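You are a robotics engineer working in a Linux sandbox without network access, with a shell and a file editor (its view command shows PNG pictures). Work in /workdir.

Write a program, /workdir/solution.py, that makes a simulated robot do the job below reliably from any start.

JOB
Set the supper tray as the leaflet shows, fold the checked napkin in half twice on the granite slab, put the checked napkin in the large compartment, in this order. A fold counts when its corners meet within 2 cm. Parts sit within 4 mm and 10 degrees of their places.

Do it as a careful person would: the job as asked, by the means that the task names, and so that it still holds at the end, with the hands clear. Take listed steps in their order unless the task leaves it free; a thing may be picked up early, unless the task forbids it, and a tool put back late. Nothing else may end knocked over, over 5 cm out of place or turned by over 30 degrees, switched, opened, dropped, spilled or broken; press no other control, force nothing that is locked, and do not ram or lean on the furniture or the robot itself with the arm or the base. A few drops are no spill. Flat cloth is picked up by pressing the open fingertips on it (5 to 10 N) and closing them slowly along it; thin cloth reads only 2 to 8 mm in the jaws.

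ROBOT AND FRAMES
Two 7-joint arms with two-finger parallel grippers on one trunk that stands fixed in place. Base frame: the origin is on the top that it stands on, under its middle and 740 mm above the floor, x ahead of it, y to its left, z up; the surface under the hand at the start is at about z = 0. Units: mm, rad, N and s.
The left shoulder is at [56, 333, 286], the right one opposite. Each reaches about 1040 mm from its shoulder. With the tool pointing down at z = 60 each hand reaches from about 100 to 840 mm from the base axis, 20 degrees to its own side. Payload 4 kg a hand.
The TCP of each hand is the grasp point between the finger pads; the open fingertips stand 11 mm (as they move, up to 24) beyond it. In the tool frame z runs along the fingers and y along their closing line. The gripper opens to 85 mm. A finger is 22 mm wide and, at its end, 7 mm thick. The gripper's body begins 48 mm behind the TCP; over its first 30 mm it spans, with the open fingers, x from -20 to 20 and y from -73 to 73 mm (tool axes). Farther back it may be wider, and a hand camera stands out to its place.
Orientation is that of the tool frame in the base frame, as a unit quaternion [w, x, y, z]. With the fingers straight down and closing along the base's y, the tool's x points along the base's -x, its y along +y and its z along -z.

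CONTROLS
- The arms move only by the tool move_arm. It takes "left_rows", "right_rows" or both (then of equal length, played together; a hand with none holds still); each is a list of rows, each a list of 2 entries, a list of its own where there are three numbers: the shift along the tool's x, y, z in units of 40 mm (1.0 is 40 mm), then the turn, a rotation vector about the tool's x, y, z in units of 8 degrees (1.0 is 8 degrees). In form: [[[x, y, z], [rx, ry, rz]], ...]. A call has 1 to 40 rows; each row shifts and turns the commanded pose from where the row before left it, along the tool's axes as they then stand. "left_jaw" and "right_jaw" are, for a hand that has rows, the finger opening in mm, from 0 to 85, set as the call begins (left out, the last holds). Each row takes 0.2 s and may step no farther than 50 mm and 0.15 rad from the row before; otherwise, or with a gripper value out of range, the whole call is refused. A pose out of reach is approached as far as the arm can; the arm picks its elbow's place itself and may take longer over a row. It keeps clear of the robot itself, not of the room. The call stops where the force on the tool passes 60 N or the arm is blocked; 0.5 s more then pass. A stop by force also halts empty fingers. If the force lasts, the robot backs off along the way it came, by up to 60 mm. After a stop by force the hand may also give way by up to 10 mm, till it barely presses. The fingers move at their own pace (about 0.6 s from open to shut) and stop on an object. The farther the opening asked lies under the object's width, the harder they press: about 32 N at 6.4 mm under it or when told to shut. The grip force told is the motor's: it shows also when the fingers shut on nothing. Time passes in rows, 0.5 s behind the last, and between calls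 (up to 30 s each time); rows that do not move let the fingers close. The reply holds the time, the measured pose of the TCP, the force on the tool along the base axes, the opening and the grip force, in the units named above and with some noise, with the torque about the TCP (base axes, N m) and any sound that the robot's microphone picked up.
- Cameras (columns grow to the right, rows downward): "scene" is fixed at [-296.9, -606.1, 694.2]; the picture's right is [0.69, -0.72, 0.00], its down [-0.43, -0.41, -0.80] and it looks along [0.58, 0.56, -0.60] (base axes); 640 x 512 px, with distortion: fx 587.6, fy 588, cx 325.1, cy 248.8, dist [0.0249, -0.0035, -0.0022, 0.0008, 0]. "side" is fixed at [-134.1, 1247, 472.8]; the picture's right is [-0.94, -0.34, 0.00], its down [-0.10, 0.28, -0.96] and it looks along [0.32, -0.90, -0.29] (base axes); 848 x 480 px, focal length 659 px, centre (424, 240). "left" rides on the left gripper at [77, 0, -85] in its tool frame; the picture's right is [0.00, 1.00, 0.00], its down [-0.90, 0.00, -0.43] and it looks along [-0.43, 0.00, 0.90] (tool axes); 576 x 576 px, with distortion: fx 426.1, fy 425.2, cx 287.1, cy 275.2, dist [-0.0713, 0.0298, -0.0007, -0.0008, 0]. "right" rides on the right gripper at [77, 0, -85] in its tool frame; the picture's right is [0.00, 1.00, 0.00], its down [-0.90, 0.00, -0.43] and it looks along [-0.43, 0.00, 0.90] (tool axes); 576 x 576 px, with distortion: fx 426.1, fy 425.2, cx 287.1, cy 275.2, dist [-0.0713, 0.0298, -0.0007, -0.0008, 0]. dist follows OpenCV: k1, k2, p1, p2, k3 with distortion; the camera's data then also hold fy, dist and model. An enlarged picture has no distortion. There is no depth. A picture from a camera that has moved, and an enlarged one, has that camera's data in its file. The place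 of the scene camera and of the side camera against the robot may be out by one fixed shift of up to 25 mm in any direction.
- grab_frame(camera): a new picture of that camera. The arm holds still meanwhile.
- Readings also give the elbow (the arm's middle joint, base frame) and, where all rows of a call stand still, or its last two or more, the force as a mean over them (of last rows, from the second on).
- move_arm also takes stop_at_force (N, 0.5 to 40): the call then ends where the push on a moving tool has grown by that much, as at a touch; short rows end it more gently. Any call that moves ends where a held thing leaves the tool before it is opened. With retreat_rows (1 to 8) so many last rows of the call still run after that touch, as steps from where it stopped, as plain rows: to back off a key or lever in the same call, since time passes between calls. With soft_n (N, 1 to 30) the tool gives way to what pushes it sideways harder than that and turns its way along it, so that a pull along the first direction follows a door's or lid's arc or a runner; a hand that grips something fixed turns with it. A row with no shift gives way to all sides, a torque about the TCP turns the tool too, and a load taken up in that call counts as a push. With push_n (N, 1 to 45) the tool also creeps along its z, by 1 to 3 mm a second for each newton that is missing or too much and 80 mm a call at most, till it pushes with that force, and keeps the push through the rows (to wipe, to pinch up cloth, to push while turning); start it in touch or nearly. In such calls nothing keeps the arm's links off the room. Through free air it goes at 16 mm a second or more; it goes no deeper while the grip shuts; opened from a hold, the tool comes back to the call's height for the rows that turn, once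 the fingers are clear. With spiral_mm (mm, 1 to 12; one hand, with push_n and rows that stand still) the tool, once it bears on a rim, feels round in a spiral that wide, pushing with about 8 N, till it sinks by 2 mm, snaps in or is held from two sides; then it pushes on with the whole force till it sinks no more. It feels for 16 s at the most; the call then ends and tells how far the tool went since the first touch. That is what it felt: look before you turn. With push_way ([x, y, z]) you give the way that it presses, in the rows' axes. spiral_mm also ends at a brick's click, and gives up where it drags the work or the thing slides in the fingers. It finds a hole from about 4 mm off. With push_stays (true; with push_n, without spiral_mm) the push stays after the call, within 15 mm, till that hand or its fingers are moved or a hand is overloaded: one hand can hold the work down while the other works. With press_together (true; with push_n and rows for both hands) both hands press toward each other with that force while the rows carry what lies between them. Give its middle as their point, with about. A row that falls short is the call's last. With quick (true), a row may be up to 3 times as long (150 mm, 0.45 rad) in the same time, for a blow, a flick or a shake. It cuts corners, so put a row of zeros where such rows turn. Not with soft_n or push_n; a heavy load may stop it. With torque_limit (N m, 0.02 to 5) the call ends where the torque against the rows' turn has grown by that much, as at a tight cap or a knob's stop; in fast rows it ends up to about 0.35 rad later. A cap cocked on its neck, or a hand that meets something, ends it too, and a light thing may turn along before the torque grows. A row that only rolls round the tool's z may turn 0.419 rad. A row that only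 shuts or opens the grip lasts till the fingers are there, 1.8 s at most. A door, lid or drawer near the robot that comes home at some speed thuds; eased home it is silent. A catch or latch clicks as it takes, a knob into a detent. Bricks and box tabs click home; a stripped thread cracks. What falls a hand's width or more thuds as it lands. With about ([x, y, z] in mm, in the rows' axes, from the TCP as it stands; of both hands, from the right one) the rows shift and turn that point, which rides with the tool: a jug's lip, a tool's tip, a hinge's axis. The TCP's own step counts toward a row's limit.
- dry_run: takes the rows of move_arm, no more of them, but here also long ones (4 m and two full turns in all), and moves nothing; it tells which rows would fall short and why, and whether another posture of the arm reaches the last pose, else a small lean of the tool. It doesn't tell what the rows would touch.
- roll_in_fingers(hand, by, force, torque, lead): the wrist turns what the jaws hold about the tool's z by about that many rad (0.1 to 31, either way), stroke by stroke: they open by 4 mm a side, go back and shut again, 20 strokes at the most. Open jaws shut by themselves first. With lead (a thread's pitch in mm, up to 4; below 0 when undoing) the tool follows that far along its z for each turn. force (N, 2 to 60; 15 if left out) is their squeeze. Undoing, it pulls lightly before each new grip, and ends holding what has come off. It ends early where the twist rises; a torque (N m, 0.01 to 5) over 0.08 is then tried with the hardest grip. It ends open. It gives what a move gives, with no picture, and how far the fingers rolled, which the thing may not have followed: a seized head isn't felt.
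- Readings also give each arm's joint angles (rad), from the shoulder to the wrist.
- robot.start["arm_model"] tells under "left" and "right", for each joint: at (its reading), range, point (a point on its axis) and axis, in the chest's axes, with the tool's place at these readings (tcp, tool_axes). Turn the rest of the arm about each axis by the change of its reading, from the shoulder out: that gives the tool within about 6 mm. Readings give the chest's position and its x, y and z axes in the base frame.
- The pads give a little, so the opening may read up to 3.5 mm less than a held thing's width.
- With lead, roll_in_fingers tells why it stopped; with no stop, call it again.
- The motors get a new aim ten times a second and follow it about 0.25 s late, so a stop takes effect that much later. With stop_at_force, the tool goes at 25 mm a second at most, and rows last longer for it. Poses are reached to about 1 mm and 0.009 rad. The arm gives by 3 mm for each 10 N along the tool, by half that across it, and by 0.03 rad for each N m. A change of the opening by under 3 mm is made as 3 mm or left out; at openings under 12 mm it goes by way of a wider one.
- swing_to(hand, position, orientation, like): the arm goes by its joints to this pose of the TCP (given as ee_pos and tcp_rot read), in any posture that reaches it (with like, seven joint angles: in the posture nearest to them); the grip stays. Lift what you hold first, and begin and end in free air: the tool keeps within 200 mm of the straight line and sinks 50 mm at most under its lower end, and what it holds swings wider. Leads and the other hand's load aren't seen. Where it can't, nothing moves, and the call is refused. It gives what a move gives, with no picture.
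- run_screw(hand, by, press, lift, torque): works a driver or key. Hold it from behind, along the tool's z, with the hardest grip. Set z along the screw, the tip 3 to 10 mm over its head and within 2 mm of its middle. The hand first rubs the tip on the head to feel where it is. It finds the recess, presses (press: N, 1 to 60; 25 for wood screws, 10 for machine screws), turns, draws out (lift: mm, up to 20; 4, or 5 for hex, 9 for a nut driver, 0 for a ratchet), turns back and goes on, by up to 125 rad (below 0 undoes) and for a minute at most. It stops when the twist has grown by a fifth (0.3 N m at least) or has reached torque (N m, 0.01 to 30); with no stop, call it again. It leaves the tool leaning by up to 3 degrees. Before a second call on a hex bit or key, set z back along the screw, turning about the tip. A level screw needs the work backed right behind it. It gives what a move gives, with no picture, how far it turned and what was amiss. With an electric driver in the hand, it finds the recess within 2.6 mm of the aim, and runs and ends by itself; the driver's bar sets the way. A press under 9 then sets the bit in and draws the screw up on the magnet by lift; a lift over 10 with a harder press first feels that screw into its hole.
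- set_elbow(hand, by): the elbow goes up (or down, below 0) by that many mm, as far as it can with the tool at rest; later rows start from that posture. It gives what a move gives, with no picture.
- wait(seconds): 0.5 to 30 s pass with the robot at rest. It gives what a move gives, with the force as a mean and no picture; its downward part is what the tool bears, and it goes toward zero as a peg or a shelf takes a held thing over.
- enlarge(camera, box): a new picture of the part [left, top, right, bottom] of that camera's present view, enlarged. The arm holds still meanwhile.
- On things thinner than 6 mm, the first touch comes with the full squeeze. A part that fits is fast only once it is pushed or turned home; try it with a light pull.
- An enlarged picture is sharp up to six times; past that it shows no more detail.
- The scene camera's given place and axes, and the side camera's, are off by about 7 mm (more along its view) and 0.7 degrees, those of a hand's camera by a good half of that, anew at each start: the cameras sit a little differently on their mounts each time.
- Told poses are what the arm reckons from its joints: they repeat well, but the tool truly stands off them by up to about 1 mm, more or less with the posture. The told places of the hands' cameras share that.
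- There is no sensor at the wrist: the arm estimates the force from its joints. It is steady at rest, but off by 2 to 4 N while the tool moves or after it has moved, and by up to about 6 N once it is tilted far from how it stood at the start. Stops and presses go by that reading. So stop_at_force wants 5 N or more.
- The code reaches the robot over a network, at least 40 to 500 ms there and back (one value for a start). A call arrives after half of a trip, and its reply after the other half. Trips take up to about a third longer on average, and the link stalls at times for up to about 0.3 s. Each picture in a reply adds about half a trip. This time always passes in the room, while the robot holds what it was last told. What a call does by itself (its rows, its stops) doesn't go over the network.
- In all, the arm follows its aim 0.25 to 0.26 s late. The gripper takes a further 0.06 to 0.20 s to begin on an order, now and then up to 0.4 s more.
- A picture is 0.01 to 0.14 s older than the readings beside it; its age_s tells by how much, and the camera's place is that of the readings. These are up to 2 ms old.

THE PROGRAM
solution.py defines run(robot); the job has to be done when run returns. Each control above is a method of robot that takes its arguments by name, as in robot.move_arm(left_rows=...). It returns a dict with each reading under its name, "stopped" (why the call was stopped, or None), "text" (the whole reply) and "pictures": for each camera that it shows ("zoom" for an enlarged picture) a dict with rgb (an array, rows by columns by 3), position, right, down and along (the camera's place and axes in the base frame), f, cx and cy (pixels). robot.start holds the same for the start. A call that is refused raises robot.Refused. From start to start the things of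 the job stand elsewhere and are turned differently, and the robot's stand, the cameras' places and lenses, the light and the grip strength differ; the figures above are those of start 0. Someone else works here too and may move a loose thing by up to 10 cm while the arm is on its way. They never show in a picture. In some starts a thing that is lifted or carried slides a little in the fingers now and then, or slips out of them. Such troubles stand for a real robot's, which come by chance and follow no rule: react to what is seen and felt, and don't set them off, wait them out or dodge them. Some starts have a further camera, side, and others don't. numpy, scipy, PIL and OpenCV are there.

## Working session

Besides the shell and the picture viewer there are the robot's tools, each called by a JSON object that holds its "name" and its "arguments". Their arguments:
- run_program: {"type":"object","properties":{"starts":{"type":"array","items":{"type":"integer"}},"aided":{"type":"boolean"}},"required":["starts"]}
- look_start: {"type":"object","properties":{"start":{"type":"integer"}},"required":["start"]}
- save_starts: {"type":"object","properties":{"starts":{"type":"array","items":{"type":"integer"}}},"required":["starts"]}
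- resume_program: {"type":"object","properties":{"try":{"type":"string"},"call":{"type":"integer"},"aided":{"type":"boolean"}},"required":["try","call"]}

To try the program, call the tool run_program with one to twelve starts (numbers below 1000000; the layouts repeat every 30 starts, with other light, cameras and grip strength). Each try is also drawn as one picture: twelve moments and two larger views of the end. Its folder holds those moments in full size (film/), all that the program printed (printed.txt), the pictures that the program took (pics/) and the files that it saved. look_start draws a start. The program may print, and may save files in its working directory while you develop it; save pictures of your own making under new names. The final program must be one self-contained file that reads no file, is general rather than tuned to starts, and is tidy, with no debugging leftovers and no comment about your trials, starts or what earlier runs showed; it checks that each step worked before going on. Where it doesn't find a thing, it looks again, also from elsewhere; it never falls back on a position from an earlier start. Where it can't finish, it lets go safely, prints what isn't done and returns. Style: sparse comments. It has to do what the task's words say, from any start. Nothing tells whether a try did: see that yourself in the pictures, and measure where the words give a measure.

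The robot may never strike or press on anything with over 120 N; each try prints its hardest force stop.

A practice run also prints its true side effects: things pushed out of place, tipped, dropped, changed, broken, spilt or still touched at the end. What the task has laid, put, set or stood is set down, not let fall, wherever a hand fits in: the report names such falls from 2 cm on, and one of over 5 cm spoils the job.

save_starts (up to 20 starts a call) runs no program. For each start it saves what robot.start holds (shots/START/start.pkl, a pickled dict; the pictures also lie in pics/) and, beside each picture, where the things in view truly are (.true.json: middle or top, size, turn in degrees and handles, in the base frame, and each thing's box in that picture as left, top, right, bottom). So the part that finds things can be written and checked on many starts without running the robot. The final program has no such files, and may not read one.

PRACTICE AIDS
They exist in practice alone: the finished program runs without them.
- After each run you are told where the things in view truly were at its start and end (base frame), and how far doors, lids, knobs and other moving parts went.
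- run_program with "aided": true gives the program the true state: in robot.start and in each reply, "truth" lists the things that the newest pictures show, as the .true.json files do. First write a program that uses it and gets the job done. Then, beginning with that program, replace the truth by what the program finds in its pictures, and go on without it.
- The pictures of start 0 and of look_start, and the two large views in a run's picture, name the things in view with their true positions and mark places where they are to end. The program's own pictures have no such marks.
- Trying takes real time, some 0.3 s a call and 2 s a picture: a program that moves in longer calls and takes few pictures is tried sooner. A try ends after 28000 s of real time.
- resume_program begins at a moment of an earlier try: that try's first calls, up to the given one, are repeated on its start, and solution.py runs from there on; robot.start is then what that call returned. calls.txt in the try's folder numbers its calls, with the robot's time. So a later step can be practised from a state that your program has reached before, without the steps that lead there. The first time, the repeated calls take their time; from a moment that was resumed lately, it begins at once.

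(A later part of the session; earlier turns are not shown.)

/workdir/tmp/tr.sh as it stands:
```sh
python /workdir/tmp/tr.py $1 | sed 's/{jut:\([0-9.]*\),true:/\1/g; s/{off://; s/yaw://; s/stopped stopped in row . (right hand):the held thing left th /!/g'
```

```bash
cd /workdir; for d in runs/062_*; do echo $d; grep LOC $d/log.txt | cut -c5-130 | tr '\n' '|'; echo; done; python tmp/tagm.py 062 7 280 end
```

```text
runs/062_start15143
variant 23 |use  ('right', array([ 356.6, -152.8,   -1. ]), array([ 1.9,  0.3,  2.5, -0.1,  0.3,  0. ])) #8|flat t11 {'hand': 'right', 'front': False}|shut 1.5|one [-3, 8] [-3, 8] t26 {'size': [160, 321]}|shut 2.0|two [7, 3] [-2, -1] [-11, -5] sp 20 t33 {'size': [161, 159]}|facing -91|shut 2.9|flap None sp 18 t29|end [0, -2] [6, -1] [18, -3] sp 18 t29 {'off': [-12, -6], 'ext': 102, 'size': [159, 162]}|
runs/062_start15150
variant 0 PROVOKE|use  ('right', array([355.2, 131.8,  -1.1]), array([-0.5, -0.8,  5.8, -0.4, -0.1, -0. ])) #7|flat t11 {'hand': 'right', 'front': False}|shut 1.6|one [3, 7] [4, 7] t26 {'size': [160, 321]}|shut 1.9|two [5, -4] [-6, -13] [-13, -10] sp 19 t45 {'size': [160, 163]}|facing -91|shut 3.2|flap [-35. -39.] sp 19 t42|facing -130|flap None sp 48 t39|end [10, 24] [31, 36] [38, 29] sp 48 t39 {'off': [-27, -29], 'ext': 125, 'size': [178, 154]}|trouble the napkin doesn't lie wholly in the compartment|
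runs/062_start15191
variant 11 |use  ('right', array([355.8, 129.9,  -0.5]), array([ 0.7,  1.7, -2.6,  0.3, -0.1,  0. ])) #7|flat t11 {'hand': 'right', 'front': False}|shut 1.6|one [-2, 5] [3, 4] t26 {'size': [312, 160]}|shut 1.9|two [4, 5] [-3, 5] [-8, 7] sp 12 t33 {'size': [158, 160]}|facing -90|shut 3.2|flap None sp 13 t27|end [-2, -5] [3, -8] [9, -10] sp 13 t27 {'off': [-7, -2], 'ext': 91, 'size': [160, 159]}|
runs/062_start15225
variant 15 PROVOKE|use  ('right', array([356.6, 130. ,  -0.8]), array([-2. ,  0.9, -5.9, -0.3, -0.1,  0. ])) #9|flat t11 {'hand': 'right', 'front': False}|shut 1.6|one [-3, 5] [2, 4] t26 {'size': [160, 320]}|shut 1.9|two [1, 6] [-4, 4] [-10, 4] sp 11 t33 {'size': [159, 160]}|facing -91|shut 2.9|flap None sp 10 t28|end [-1, -5] [2, -4] [9, -5] sp 10 t28 {'off': [-6, -2], 'ext': 89, 'size': [160, 160]}|
runs/062_start15258
variant 18 |use  ('right', array([355.4, 129.7,  -0.5]), array([-0.6,  6.5, -3.7,  0.6, -0.1,  0. ])) #9|flat t11 {'hand': 'right', 'front': False}|shut 1.6|one [-4, 3] [4, 3] t26 {'size': [320, 160]}|shut 2.0|two [0, 5] [-2, 7] [-7, 10] sp 12 t33 {'size': [158, 161]}|facing -90|shut 2.9|flap [-10. -27.] sp 13 t37|facing -133|flap None sp 30 t43|end [18, 7] [15, 23] [20, 22] sp 30 t43 {'off': [-31, -37], 'ext': 112, 'size': [136, 179]}|trouble the napkin doesn't lie as it should, it measures 136 by 179 mm|
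runs/062_start15289
variant 19 PROVOKE|use  ('right', array([356.6, 130.4,  -0.7]), array([ 0.5, -1.1, -8.2, -0. ,  0.2,  0. ])) #7|flat t11 {'hand': 'right', 'front': False}|shut 1.7|one [-3, 5] [2, 4] t26 {'size': [320, 161]}|shut 2.0|two [-2, 6] [2, 5] [-5, 4] sp 7 t31 {'size': [159, 161]}|stopped stopped in row 2 (right hand): the held thing left the tool; the commanded pose is now the measured one|stopped stopped in row 2 (right hand): the held thing left the tool; the commanded pose is now the measured one|facing -91|shut 3.1|flap None sp 97 t35|end [-2, -6] [-5, -9] [51, -83] sp 97 t35 {'off': [2, 0], 'ext': 91, 'size': [151, 154]}|
runs/062_start15321
variant 21 |use  ('right', array([356.6, 131.1,  -1.2]), array([ 1.4, -3.3, -8.6,  0.2, -0.3, -0. ])) #7|flat t11 {'hand': 'right', 'front': False}|shut 1.6|one [0, 4] [8, 2] t26 {'size': [320, 160]}|shut 2.0|two [1, 4] [-1, 0] [-4, 10] sp 11 t32 {'size': [157, 161]}|stopped stopped in row 2 (right hand): the held thing left the tool; the commanded pose is now the measured one|facing -91|shut 2.8|flap None sp 102 t30|end [-4, -8] [-5, -10] [55, -86] sp 102 t30 {'off': [6, 2], 'ext': 86, 'size': [158, 161]}|
runs/062_start15332
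variant 2 PROVOKE|use  ('right', array([355.8, 200.2,  -0.4]), array([ 0.1, -0.2, -7.9, -0.1, -0. ,  0. ])) #7|flat t11 {'hand': 'right', 'front': False}|shut 1.5|one [-7, -1] [11, -2] t26 {'size': [321, 161]}|shut 2.0|two [4, 8] [3, 5] [1, 15] sp 15 t33 {'size': [157, 162]}|facing -90|shut 3.2|flap None sp 17 t33|end [-1, -8] [-2, -7] [0, -17] sp 17 t33 {'off': [-4, 2], 'ext': 88, 'size': [158, 162]}|
runs/062_start15368
variant 8 |use  ('right', array([356.5, 201.5,  -0.8]), array([-1.5, -0.7,  0.5,  0.1, -0.3, -0. ])) #7|flat t11 {'hand': 'right', 'front': False}|shut 1.6|one [-3, 4] [4, 3] t26 {'size': [160, 320]}|shut 2.0|two [12, 5] [0, -3] [-5, 1] sp 17 t33 {'size': [158, 161]}|stopped stopped in row 2 (right hand): the held thing left the tool; the commanded pose is now the measured one|facing -90|shut 3.1|flap None sp 16 t31|end [-3, -2] [8, 0] [13, -4] sp 16 t31 {'off': [-9, -4], 'ext': 92, 'size': [160, 159]}|
runs/062_start15403
variant 13 PROVOKE|use  ('right', array([391.5, 166.3,  -1. ]), array([-3.5, -2. , -6.4, -0.3, -0. , -0. ])) #7|flat t11 {'hand': 'right', 'front': False}|shut 1.5|one [-2, 5] [4, 4] t26 {'size': [160, 320]}|shut 2.0|two [-2, 5] [4, 3] [-3, 5] sp 7 t29 {'size': [161, 161]}|facing -91|shut 2.8|flap None sp 137 t33|end [55, -71] [24, -102] [50, -128] sp 137 t33 {'off': [7, 6], 'ext': 93, 'size': [152, 154]}|
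runs/062_start15440
variant 20 |use  ('right', array([392.6, 165.7,  -0.9]), array([ 5. , -1.8, -5.2,  0.1,  0.2,  0. ])) #7|flat t11 {'hand': 'right', 'front': False}|shut 1.6|one [-3, 6] [2, 4] t26 {'size': [320, 160]}|shut 1.9|two [-2, 7] [1, 5] [-6, 6] sp 8 t32 {'size': [158, 161]}|facing -90|shut 2.9|flap None sp 11 t28|end [0, -8] [-1, -9] [5, -10] sp 11 t28 {'off': [5, -6], 'ext': 86, 'size': [158, 159]}|
runs/062_start15457
variant 7 PROVOKE|use  ('right', array([393.9, 237. ,  -1.3]), array([ 3.3,  1.4, -0.1, -0.3,  0.1, -0. ])) #7|flat t11 {'hand': 'right', 'front': False}|shut 1.5|one [0, 4] [9, 2] t26 {'size': [160, 319]}|shut 2.0|two [-1, 1] [3, -4] [0, 5] sp 9 t31 {'size': [159, 162]}|facing -91|shut 3.2|flap None sp 97 t27|end [4, -1] [-3, -31] [36, -90] sp 97 t27 {'off': [6, 2], 'ext': 94, 'size': [156, 157]}|
```

View /workdir/tmp/m1.png

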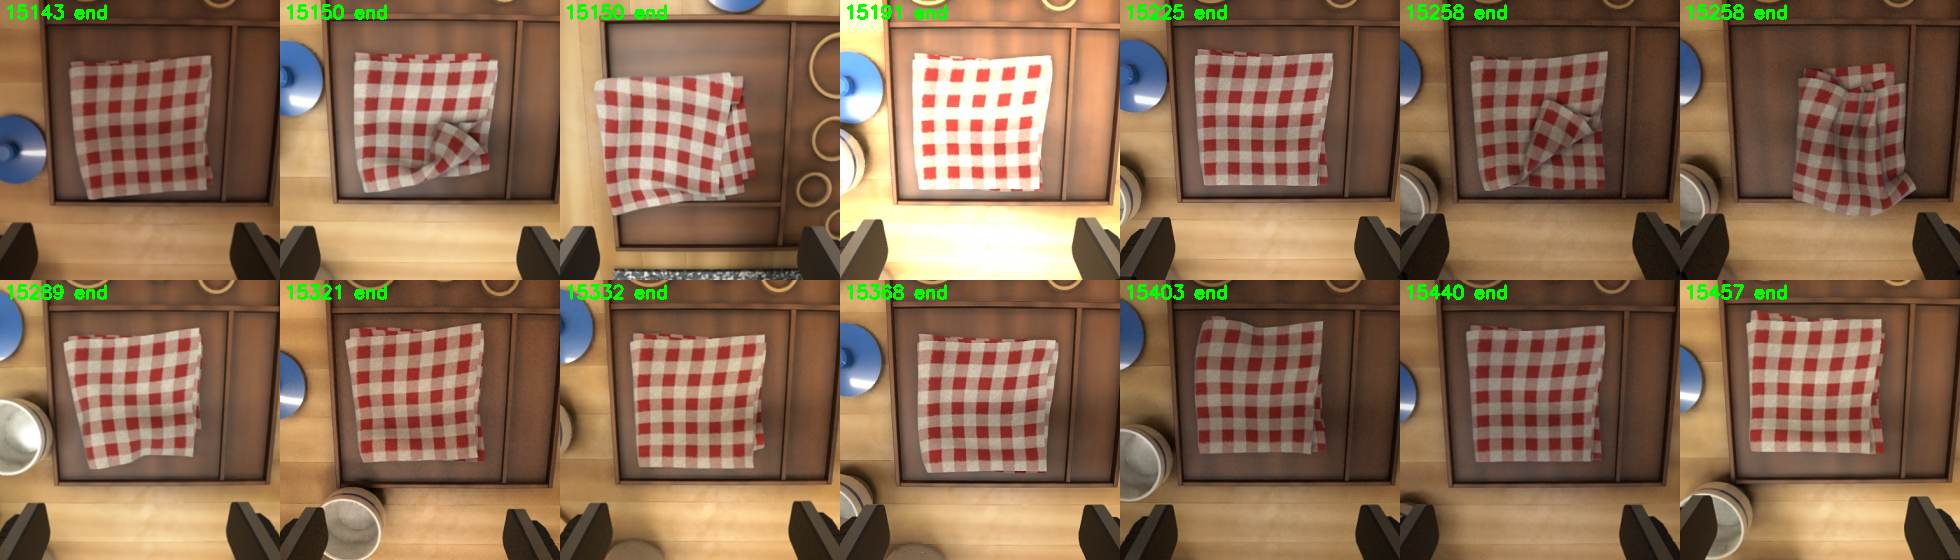

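```bash
cd /workdir; ls -lt dev/*.py | awk '{print $8,$9}' | head -50 | tr '\n' ' '; echo; for r in $(seq -w 40 61); do d=$(ls -d runs/0${r}_* 2>/dev/null | head -1); echo "0$r $(ls -d runs/0${r}_* 2>/dev/null | wc -l) $(stat -c %y $d | cut -c12-16) $(grep -h 'LOC variant' $d/log.txt 2>/dev/null | head -1 | cut -c1-150)"; done; ls $d | head -20; cat tmp/tr.py
```

```text
18:11 dev/g_napkin.py 18:11 dev/c_cloth.py 18:10 dev/w7.py 18:01 dev/d_parts.py 17:57 dev/w0.py 17:57 dev/f_table.py 17:57 dev/e_setting.py 17:57 dev/b_view.py 17:57 dev/a_motion.py 16:51 dev/w6.py 16:34 dev/w5.py 15:06 dev/w4.py 14:35 dev/xn.py 14:06 dev/w3.py 13:49 dev/w2.py 13:10 dev/xp.py 13:10 dev/w1.py 13:10 dev/h_run.py 12:44 dev/v1.py 12:44 dev/z6.py 12:16 dev/z0.py 11:27 dev/z5.py 11:21 dev/z4.py 11:03 dev/z3.py 10:52 dev/z2.py 10:25 dev/z1.py 10:05 dev/y6.py 09:55 dev/y5.py 09:55 dev/yq.py 09:55 dev/y0.py 09:49 dev/y4.py 09:34 dev/y3.py 09:02 dev/y2.py 07:59 dev/y1.py 06:46 dev/x22.py 06:05 dev/x21.py 05:36 dev/x20.py 05:24 dev/x19.py 05:08 dev/x18.py 04:52 dev/x17.py 04:20 dev/x16.py 04:04 dev/x15.py 03:54 dev/x14.py 03:40 dev/x13.py 03:20 dev/x12.py 03:19 dev/xm.py 03:02 dev/x11.py 02:49 dev/x10.py 02:40 dev/x9.py 02:40 dev/xl.py 
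040 12 10:57 LOC variant {}
041 2 11:01 
042 6 11:06 LOC variant {'f': 3}
043 12 11:20 LOC variant {}
044 12 11:26 LOC variant {'p': 100, 'phi': 36, 'h': 14}
045 12 11:37 LOC variant 0 {}
046 12 11:46 LOC variant 0 {'g2': 0.33, 'edge': 3, 'back2': 40, 'last': 0, 'eu': -8}
047 12 12:04 LOC variant 0 {}
048 12 12:07 LOC variant 0 {}
049 12 12:27 LOC variant 0 {}
050 12 12:40 LOC variant 0 {'a2': 68}
051 12 12:59 LOC variant 0
052 12 13:31 
053 8 14:04 LOC variant 1
054 1 14:21 LOC variant 13
055 1 14:27 LOC variant 13
056 1 14:47 LOC variant 13
057 1 15:02 LOC variant 13
058 12 15:16 LOC variant 1
059 12 15:42 LOC variant 1
060 12 16:24 LOC variant 1
061 12 17:12 
calls.txt
film
film.png
log.txt
pics
printed.txt
rec.jsonl
solution.py
views.pkl
import sys, glob, re
for d in sorted(glob.glob(f'/workdir/runs/{sys.argv[1]}_*')):
    out = ''
    for l in open(d + '/log.txt'):
        if not l.startswith('LOC'): continue
        l = l[4:].strip().replace(', ', ',').replace("'", '').replace(': ', ':'); w = l.split()
        if w[0] == 'variant': out += ('\n   ' if '{' in l else d[-5:] + ' ') + w[1] + ' '
        elif w[0] in ('one', 'two'): out += l.split(' {')[0] + ' | '
        elif w[0] == 'shut': out += 'g' + w[1] + ' '
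        elif w[0] == 'trace': out += '<' + l[6:] + '> '
        elif w[0] == 'drag': out += 'd'
        elif w[0] == 'facing': out += 'f' + w[1] + ' '
        elif w[0] in ('drawn', 'laid', 'end'): out += l.replace('size:', '').replace('drawn ', '') + ' '
        elif w[0] in ('trouble', 'dbg', 'stopped'): out += l[:int(sys.argv[2]) if len(sys.argv) > 2 else 60] + ' '
    print(out)
    for l in open(d + '/printed.txt'):
        if 'Error' in l: print('   ', l.strip())
```

```bash
cd /workdir; for r in 049 050 051 053 058 059 060; do echo == $r; bash tmp/tr.sh $r | sed 's/one.*two/two/; s/,.ext.*//' | cut -c1-200; done 2>&1 | cut -c1-190 | head -130
```

```text
== 049

   0 two [-3,5] [-9,-1] [-15,1] sp 15 t35 | end [4,-3] [10,0] [17,-2] sp 17 t30 [-6,7],[160,160]} 

   1 two [3,1] [-5,-30] [-4,-18] sp 32 t44 | end [1,-2] [-28,1] [-16,4] sp 29 t40 [-12,11],[170,159]} 

   3 two [5,1] [-3,-34] [0,-18] sp 36 t40 | 

   23 two [-6,2] [-11,-16] [-22,-22] sp 31 t29 | end [3,-3] [6,15] [19,22] sp 30 t28 [1,11],[162,166]} 

   2 two [1,7] [-7,6] [-14,4] sp 15 t32 | end [2,-5] [9,-7] [18,-5] sp 19 t28 [5,7],[160,157]} 

   4 two [-39,58] [8,-5] [9,14] sp 79 t34 | 

   6 two [2,0] [9,-3] [4,7] sp 11 t44 | end [-1,-4] [2,-13] [11,-3] sp 13 t42 [1,9],[160,162]} 

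   7 two [-6,5] [-10,6] [-19,-1] sp 19 t34 | end [5,-5] [8,-8] [20,-3] sp 20 t30 [1,4],[157,157]} 

   5 two [5,1] [-5,-30] [-6,-20] sp 33 t45 | end [3,-4] [-27,-4] [-17,4] sp 30 t42 [-19,8],[166,167]} 

   9 two [0,-2] [-11,-31] [-13,-20] sp 33 t46 | !end [-2,-8] [-29,0] [-18,117] sp 126 t40 [-6,24],[170,173]} 

   11 two [-3,5] [-3,-1] [-10,-4] sp 11 t31 | end [3,-6] [2,0] [7,2] sp 9 t29 [4,15],[155,161]} 

   13 two [-2,2] [-6,-6] [-13,-10] sp 16 t31 | end [0,-3] [2,3] [10,5] sp 13 t31 [6,10],[156,156]} 
== 050

   0 two [-5,4] [0,0] [-8,-5] sp 9 t30 | end [4,-5] [1,-3] [8,1] sp 8 t28 [0,7],[157,159]} 

   1 two [-1,-3] [13,-9] [4,-3] sp 16 t46 | !end [-1,-1] [0,-21] [3,-8] sp 21 t40 [-10,3],[159,162]} 

   3 two [-2,-2] [12,-11] [2,-9] sp 17 t60 | end [-2,1] [-4,-16] [-4,-2] sp 17 t44 [-6,1],[165,162]} 

   23 two [-5,4] [-1,2] [-11,-5] sp 12 t36 | !end [3,-5] [1,-4] [12,1] sp 12 t34 [6,2],[160,158]} 

   2 two [-6,2] [1,3] [-9,-5] sp 13 t29 | end [6,-2] [0,-4] [6,3] sp 9 t36 [10,2],[151,158]} 

   4 two [11,3] [16,-6] [10,4] sp 17 t37 | end [3,-13] [-2,-19] [8,-10] sp 19 t30 [-7,-1],[166,162]} 

   6 two [-3,-3] [9,-13] [2,-8] sp 16 t38 | end [0,-1] [-4,-16] [2,-3] sp 16 t33 [-1,-1],[161,157]} 

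   12 two [-5,-2] [9,-6] [-1,-3] sp 15 t52 | end [-3,-1] [2,-22] [7,22] sp 44 t45 [0,11],[158,170]} 

   5 two [-2,-2] [11,-13] [3,-9] sp 17 t57 | end [-2,-4] [18,-22] [4,114] sp 137 t39 [-4,15],[173,158]} 

   9 two [-2,-5] [13,-14] [5,-7] sp 19 t39 | end [-3,-1] [-6,-19] [57,34] sp 82 t43 [-5,2],[168,165]} 

   13 two [-4,4] [0,3] [-10,-2] sp 11 t32 | end [3,-4] [-3,-6] [60,-73] sp 94 t28 [2,1],[157,159]} 

   22 two [-2,-1] [13,-10] [5,-5] sp 17 t39 | end [-3,-2] [-4,-20] [-3,-3] sp 20 t36 [-5,6],[160,165]} 
== 051
12960 0 !two [-5,5] [1,1] [-6,-2] sp 8 t29 | 
   {L:0,g3:70} end [3,-4] [-3,-2] [4,1] sp 8 t30 [99,-470],[157,159]} 
   {L:1,g3:70} end [3,-4] [-1,-2] [9,0] sp 10 t28 [98,-476],[157,158]} 
   {L:1,g3:55} trouble missed end [2,-5] [-2,-1] [8,-2] sp 10 t26 [97,-521],[159,157]} 
   {L:2,g3:62} trouble missed end [0,-8] [-7,-6] [2,0] sp 11 t28 [97,-521],[158,157]} 
12961 1 two [-1,-1] [4,-7] [-4,-3] sp 9 t63 | 
   {L:0,g3:70} end [-2,-2] [-7,2] [2,-2] sp 10 t40 [-2,-326],[160,159]} 
   {L:1,g3:70} trouble missed end [-4,-3] [-9,-2] [-1,-2] sp 9 t37 [-51,-327],[159,158]} 
   {L:1,g3:55} end [-4,-3] [-8,-1] [2,-3] sp 10 t36 [-2,-325],[160,159]} 
   {L:2,g3:62} trouble missed end [-6,-3] [-13,-8] [-4,-2] sp 15 t35 [-51,-326],[159,160]} 
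12963 3 two [1,-7] [-4,-9] [-11,-3] sp 13 t43 | 
   {L:0,g3:70} trouble missed end [-1,4] [1,2] [9,-1] sp 11 t42 [-47,-467],[158,160]} 
   {L:1,g3:70} trouble missed end [-1,3] [-1,0] [7,-3] sp 10 t42 [-48,-466],[157,159]} 
   {L:1,g3:55} trouble missed end [-2,1] [-2,-2] [5,-6] sp 10 t42 [-47,-466],[158,160]} 
   {L:2,g3:62} trouble missed end [-1,1] [-3,-3] [4,-5] sp 8 t42 [-47,-466],[158,160]} 
12992 2 two [-2,5] [2,-1] [-5,-2] sp 8 t29 | 
   {L:1,g3:70} end [1,-5] [-2,-1] [7,0] sp 9 t32 [93,-471],[158,160]} 
   {L:1,g3:55} end [0,-5] [-2,-2] [8,1] sp 10 t36 [103,-471],[161,157]} 
   {L:2,g3:62} end [1,-6] [-2,-2] [11,2] sp 14 t27 [108,-473],[161,157]} 
   {L:0,g3:70} end [-2,-6] [-4,-2] [10,2] sp 15 t29 [108,-474],[159,162]} 
12994 4 two [4,1] [5,-5] [3,7] sp 12 t37 | 
   {L:1,g3:70} end [-5,-3] [-9,0] [-3,-14] sp 15 t34 [2,-471],[157,160]} 
   {L:1,g3:55} end [-10,-3] [-14,0] [-6,-13] sp 15 t31 [1,-465],[161,158]} 
   {L:2,g3:62} end [-11,-3] [-19,-2] [-4,-10] sp 19 t29 [-1,-463],[163,157]} 
   {L:0,g3:70} end [-10,-1] [-18,1] [-3,-7] sp 18 t29 [-3,-462],[157,163]} 
12996 6 two [0,-2] [7,-3] [1,6] sp 11 t34 | 
   {L:1,g3:70} end [-2,2] [-9,0] [0,-9] sp 13 t35 [-2,-327],[158,160]} 
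   {L:1,g3:55} end [-4,1] [-10,-1] [3,-9] sp 15 t35 [-1,-325],[161,157]} 
   {L:2,g3:62} trouble missed end [-5,1] [-13,-3] [0,-6] sp 13 t34 [-51,-327],[157,159]} 
   {L:0,g3:70} end [-9,-2] [-17,-9] [9,-3] sp 27 t33 [-12,-327],[157,164]} 
13025 5 two [5,2] [3,-10] [-2,-4] sp 12 t36 | !
   {L:1,g3:55} end [-7,-4] [-7,8] [5,4] sp 14 t36 [5,-458],[164,159]} 
   {L:2,g3:62} trouble missed end [-8,-3] [-10,5] [4,5] sp 14 t35 [-52,-461],[161,162]} 
   {L:0,g3:70} end [-17,-13] [-20,0] [76,-37] sp 103 t38 [6,-459],[152,196]} 
13029 9 two [3,1] [8,0] [7,12] sp 14 t34 | 
   {L:1,g3:55} end [-2,-1] [-9,-3] [-2,-16] sp 16 t34 [3,-327],[160,161]} 
   {L:2,g3:62} end [-4,-1] [-13,-5] [-3,-14] sp 14 t30 [6,-319],[160,161]} 
   {L:0,g3:70} end [-6,-1] [-15,-4] [-6,-14] sp 16 t28 [-1,-317],[161,160]} 
   {L:1,g3:70} end [-7,-2] [-14,-3] [-5,-12] sp 14 t27 [1,-312],[159,160]} 
13033 13 two [0,7] [2,7] [-2,9] sp 9 t32 | 
   {L:1,g3:55} end [0,-9] [-2,-10] [2,-11] sp 11 t38 [89,-464],[157,157]} 
   {L:2,g3:62} end [0,-10] [-2,-12] [4,-13] sp 14 t47 [95,-467],[160,147]} 
   {L:0,g3:70} !end [-2,-11] [-4,-14] [2,-19] sp 19 t43 [92,-472],[154,159]} 
   {L:1,g3:70} end [-1,-12] [-3,-16] [4,-20] sp 20 t40 [95,-468],[153,157]} 
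13057 7 two [-5,2] [-1,2] [-12,-4] sp 13 t31 | 
   {L:2,g3:62} end [2,-3] [0,-4] [11,1] sp 12 t40 [82,-468],[160,155]} 
   {L:0,g3:70} end [2,-4] [2,-6] [16,-1] sp 16 t36 [84,-473],[155,161]} 
   {L:1,g3:70} end [-1,-5] [-1,-9] [14,-6] sp 15 t34 [82,-470],[156,160]} 
   {L:1,g3:55} end [-3,-7] [-6,-13] [126,15] sp 135 t42 [91,-456],[176,146]} 
13062 12 two [0,1] [5,-4] [-1,2] sp 8 t51 | 
   {L:2,g3:62} end [0,-2] [-5,2] [4,-4] sp 11 t41 [-2,-462],[160,161]} 
   {L:0,g3:70} end [-8,-9] [-4,-7] [44,-37] sp 59 t37 [7,-468],[159,184]} 
13073 23 two [-6,5] [0,4] [-8,-2] sp 10 t30 | 
   {L:2,g3:62} end [4,-5] [-1,-7] [7,0] sp 11 t37 [43,-469],[157,159]} 
   {L:0,g3:70} end [4,-6] [2,-8] [7,-1] sp 9 t37 [47,-470],[156,157]} 
   {L:1,g3:70} end [2,-7] [1,-9] [5,-1] sp 9 t30 [51,-468],[157,154]} 
   {L:1,g3:55} end [3,-7] [1,-9] [2,-2] sp 9 t28 [57,-464],[156,158]} 
== 053
13321 1 g1.7 two [2,-2] [6,-3] [-1,4] sp 10 t35 | 
   {} [2,-2] [6,-3] [-1,4] sp 10 t34 {jut:10.9} f179 g2.9 laid [-5,-3] [-9,-5] [-11,9] sp 14 t41 [2,9],[158,157]} 
   {jut:17,deep:12,land:42} [-1,-3] [-8,-5] [-10,9] sp 15 t36 {jut:17.6} f179 g2.9 laid [-4,-5] [-23,-9] [-32,4] sp 32 t51 [-7,0],[149,158]} 
   {jut:9,deep:3,jaw:48,L:2} [-1,-3] [-20,-3] [-24,10] sp 26 t43 {jut:7.3} f-91 g3.2 laid [-3,0] [5,-20] [-24,-61] sp 66 t41 [-3,0],[155,159]} 
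13353 3 g1.5 two [2,1] [7,-1] [2,7] sp 9 t35 | 
   {jut:17,deep:12,land:42} [4,-2] [9,-3] [4,5] sp 9 t37 {jut:17.3} f179 g2.7 laid [0,-2] [0,-6] [-10,-1] sp 11 t34 [8,7],[158,159]} 
   {jut:9,deep:3,jaw:48,L:2} [0,-1] [1,-5] [-9,0] sp 11 t31 {jut:9.1} f179 g2.7 laid [-4,-1] [-5,-7] [-16,1] sp 16 t39 [-1,0],[160,158]} 
   {L:1} [-2,-1] [-3,-6] [-14,2] sp 14 t31 {jut:14.5} f-91 g2.4 laid [-2,5] [13,3] [-2,-8] sp 19 t40 [2,1],[155,163]} 
13410 0 g1.7 two [-1,7] [0,1] [-7,0] sp 9 t31 | 
   {L:1} [1,6] [1,1] [-6,1] sp 9 t32 {jut:11.6} f-91 g2.8 laid [3,10] [26,22] [1,11] sp 34 t28 [6,3],[168,159]} 
   {} [3,10] [27,22] [2,12] sp 35 t29 {jut:11.2} f-91 g2.8 laid [1,11] [35,26] [14,24] sp 44 t28 [-2,10],[172,162]} 
   {jut:17,deep:12,land:42} [1,10] [35,26] [15,23] sp 44 t29 {jut:16.4} f-91 g2.8 laid [2,12] [34,36] [26,32] sp 50 t24 [4,12],[171,170]} 
13442 2 g1.5 two [-3,7] [0,-2] [-6,-6] sp 13 t29 | 
   {} [-3,7] [-1,-2] [-7,-5] sp 13 t31 {jut:11.1} f-91 g3.0 laid [-3,8] [18,20] [2,12] sp 27 t33 [4,2],[167,166]} 
   {jut:17,deep:12,land:42} [-3,8] [20,19] [3,12] sp 28 t27 {jut:16.2} f-91 g2.2 laid [-4,7] [29,30] [-8,16] sp 42 t42 [-6,5],[165,163]} 
   {jut:9,deep:3,jaw:48,L:2} [-3,8] [31,29] [-6,17] sp 42 t34 {jut:8.5} f-91 g2.2 laid [-11,9] [19,27] [-24,17] sp 43 t43 [1,-5],[160,163]} 
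13483 13 g1.6 two [0,6] [2,2] [-3,2] sp 6 t30 | 
   {jut:17,deep:12,land:42} [1,7] [3,2] [-2,3] sp 7 t31 {jut:17.0} f-91 g7.5 laid [1,8] [-15,-17] [-10,9] sp 30 t40 [-8,-1],[160,153]} 
   {jut:9,deep:3,jaw:48,L:2} [-2,7] [-11,-22] [-12,3] sp 30 t37 {jut:9.4} f-91 g2.9 laid [-9,10] [-43,-17] [-48,-4] sp 48 t47 [3,-12],[144,161]} 
13507 7 g1.7 two [-2,3] [-4,-2] [-13,-7] sp 15 t32 | 
   {jut:9,deep:3,jaw:48,L:2} [-2,4] [-4,-1] [-14,-4] sp 15 t33 {jut:9.3} f-91 g2.4 laid [2,13] [3,8] [-55,3] sp 58 t37 [1,8],[157,156]} 
```

```bash
cd /workdir; cat dev/w2.py dev/w3.py | cut -c1-260
```

```text
TUNE = dict(jut=12, deep=6, jaw=40, inset=80, press=55, tend=20, land=50, L=0, zend=14)
LAND = [((190, 190, 0), (150, 148, 0), (80, 72, 5), (40, 40, 12), (12, 22, 18)),
        ((190, 170, 10), (145, 130, 15), (75, 66, 20), (35, 36, 20), (12, 22, 20)),
        ((150, 190, 0), (125, 135, 0), (75, 80, 5), (35, 45, 12), (10, 22, 18))]
def lay2(self, box, facings, foot, jut):
    chain, inward, options = self.hand.chain, self.inward, []
    offset = (foot - self.centre) @ np.cross(UP, -inward); land = LAND[TUNE['L']]
    for facing, flip in product(facings, (90, -90)):
        end = box + TUNE['land'] * way(facing) + offset * way(facing + 90)
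        lift = [chain.eased(tips_at(at(foot + far * inward, z), heading(-inward), flip, tilt)) for far, z, tilt in ((15, 60, 35), (45, 120, 20), (90, 195, 0), (110, 230, 0))]
        down = [chain.eased(tips_at(at(end - far * way(facing), z + box[2]), facing, flip, tilt)) for far, z, tilt in ((land[0][0], 230, 0), *land, (0, TUNE['zend'], TUNE['tend']))]
        if min(norm((p - chain.base)[:2]) for p, _ in subdivide(lift[-1], down, 40)) > 190:
            options.append((abs(wrap(facing - heading(-inward))) / 400, scoop(foot, inward, jut, -flip, TUNE['jaw'], TUNE['deep']) + lift + down))
    if INCARRY[0] and TUNE.get('noted') != COUNT[0]: _note(self, 'drawn', jut=round(float(jut), 1))
    return options
def transport(N, box, facings):
    N.carry(partial(lay2, N, box, facings), N.aside, inset=TUNE['inset'], jut=TUNE['jut'], press=TUNE['press'], jaw=TUNE['jaw'], gaps=(1, 9), spare=('tray',))
    N.look(box, 330); _note(N, 'laid', off=ri((at(TRUTH['checked napkin']['centre'], 0) - box)[:2]), size=ri(N.outline.size))
def run(robot):
    T = setup2(robot); N = Napkin(T); n = start_no()//30; log('LOC variant', start_no() % 30); base = dict(TUNE)
    try:
        N.first_fold(); N.second_fold()
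        for i in range(3):
            TUNE.update(base); TUNE.update(V[(n + i) % len(V)]); log('LOC variant', V[(n + i) % len(V)])
            box = at(N.centre, 2); box += (125 - (box - N.rim) @ N.inward)*N.inward
            if i < 2: transport(N, box, [heading(-N.inward)])
            else: transport(N, N.room.on_tray(COMPARTMENT), N.room.tray[2] + np.array([90, 0, -90]))
            if spread() > 45 and not os.environ.get('MOCK'): return
    except Trouble as e: log('LOC trouble', e)
V = [dict(), dict(jut=17, deep=12, land=42), dict(jut=9, deep=3, jaw=48, L=2), dict(L=1)]
TUNE = dict(jut=17, deep=12, jaw=40, inset=68, press=48, land=54, L=1, edge=3, ct=0, trace=1, high=255)
LAND = {1: ((190, 190, 0), (150, 148, 0), (80, 72, 5), (40, 40, 12), (12, 22, 22), (0, 14, 28)),
        2: ((190, 190, -15), (150, 148, -15), (80, 72, -15), (40, 40, -10), (14, 22, 4), (0, 14, 20)),
        3: ((190, 190, -25), (150, 148, -25), (85, 72, -25), (48, 40, -25), (22, 20, -10), (0, 14, 15)),
        4: ((190, 190, 0), (150, 148, 0), (100, 80, 0), (62, 42, 0), (30, 18, 0), (0, 14, 20))}
def lay2(self, box, facings, foot, jut):
    chain, inward, options = self.hand.chain, self.inward, []
    offset = (foot - self.centre) @ np.cross(UP, -inward); land = LAND[TUNE['L']]; ct = TUNE['ct']
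    for facing, flip in product(facings, (90, -90)):
        end = box + TUNE['land'] * way(facing) + offset * way(facing + 90)
        lift = [chain.eased(tips_at(at(foot + far * inward, z), heading(-inward), flip, tilt)) for far, z, tilt in TUNE.get('lift', ((15, 60, 35), (45, 120, 20), (90, 195, ct/2))) + ((110, TUNE['high'], ct),)]
        down = [chain.eased(tips_at(at(end - far * way(facing), z + box[2]), facing, flip, tilt)) for far, z, tilt in ((land[0][0], TUNE['high'], ct), *land)]
        if min(norm((p - chain.base)[:2]) for p, _ in subdivide(lift[-1], down, 40)) > 190:
            options.append((abs(wrap(facing - heading(-inward))) / 400, scoop(foot, inward, jut, -flip, TUNE['jaw'], TUNE['deep']) + lift + down))
    _note(self, 'drawn', jut=round(float(jut), 1)); self.C0 = own()
    return options
_move = Hand.move
CUR = [None]
def _move2(H, poses, **k):
    if not (INCARRY[0] and len(poses) > 8 and k.get('step') == 25 and CUR[0] and TUNE['trace']): return _move(H, poses, **k)
    out = []
    for i, p in enumerate(poses):
        stop = _move(H, [p], **k); C = own()[CUR[0].order]; m = np.median(C, axis=0)
        top = np.argsort(-CUR[0].C0[CUR[0].order][:, 2]); out.append('/'.join(str(int(norm(c - m))) for c in C))
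        if i in TUNE.get('zoom', ()): zoom_at(H, 'scene', H.pose[0] - 60*UP, 300)
    log('LOC trace', ' '.join(out)); return stop
Hand.move = _move2
def transport(N, side, box, facings):
    CUR[0] = N
    N.carry(partial(lay2, N, box, facings), side, inset=TUNE['inset'], jut=TUNE['jut'], press=TUNE['press'], jaw=TUNE['jaw'], gaps=(2.45, 4.2), spare=('tray',))
    N.look(box, 330); _note(N, 'laid', off=ri((at(TRUTH['checked napkin']['centre'], 0) - box)[:2]), size=ri(N.outline.size))
def series(N, variants, tray_last=True):
    base = dict(TUNE); TUNE.update(variants[0]); side = N.aside
    if TUNE['edge'] == 3: N.swivel(N.inward, 80)
    else: N.swivel(-N.aside, 80); side = -N.aside if False else None
    for i, v in enumerate(variants):
        TUNE.clear(); TUNE.update(base); TUNE.update(v); log('LOC variant', v)
        side = N.aside * np.sign((at(own().mean(0), 0) - N.centre) @ N.aside) if not os.environ.get('MOCK') else N.aside
        box = at(N.centre, 2); box += (125 - (box - N.rim) @ N.inward)*N.inward
        if i < len(variants) - tray_last: transport(N, side, box, [heading(-N.inward)])
        else: transport(N, side, N.room.on_tray(COMPARTMENT), N.room.tray[2] + np.array([90, 0, -90]))
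        if spread() > 35 and not os.environ.get('MOCK'): return
def resumed(robot, old):
    V = []
    with open('/workdir/runs/%s/views.pkl' % old, 'rb') as f:
        while True:
            try: V.append(pickle.load(f))
            except EOFError: break
    TRUTH.update(V[0]['truth']); T = setup2(robot); N = Napkin(T); H = N.hand = T.nearest(T.slab)[0]
    H.mount, H.wood, H.calibrated, T.room.tray = V[-1]['mount'], V[-1]['wood'], True, V[-1]['tray']
    far, middle = way(T.room.tray[2]), way(T.room.tray[2] + 90); c = at(T.slab, 0)
    N.in_front = H.chain.stretch(scoop(c - SLAB * middle - 100 * far, middle)[1]) >= 0.6
    N.inward, N.aside = (far, middle) if N.in_front else (middle, far); N.rim = c - SLAB*N.inward; N.level = CLOTH + 2
    C = np.array(V[0]['truth']['checked napkin']['own_corners']); o = sorted(range(4), key=lambda i: C[i] @ N.inward); N.order = sorted(o[:2], key=lambda i: C[i] @ N.aside) + sorted(o[2:], key=lambda i: C[i] @ N.aside)
    N.look(at(TRUTH['checked napkin']['centre'], 0), 380); N.see_rim(8); N.count = 3
    return N
def next_job():
    J = json.load(open('/workdir/tmp/jobs.json')); n = len([d for d in os.listdir('/workdir/runs') if d[:3] >= J['first']]) - 1
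    return J['jobs'][n]
def run(robot):
    old, variants = next_job(); log('LOC variant', start_no() % 30)
    try: series(resumed(robot, old), [{k: tuple(map(tuple, x)) if k == 'lift' else x for k, x in v.items()} for v in variants], False)
    except Trouble as e: log('LOC trouble', e)
```

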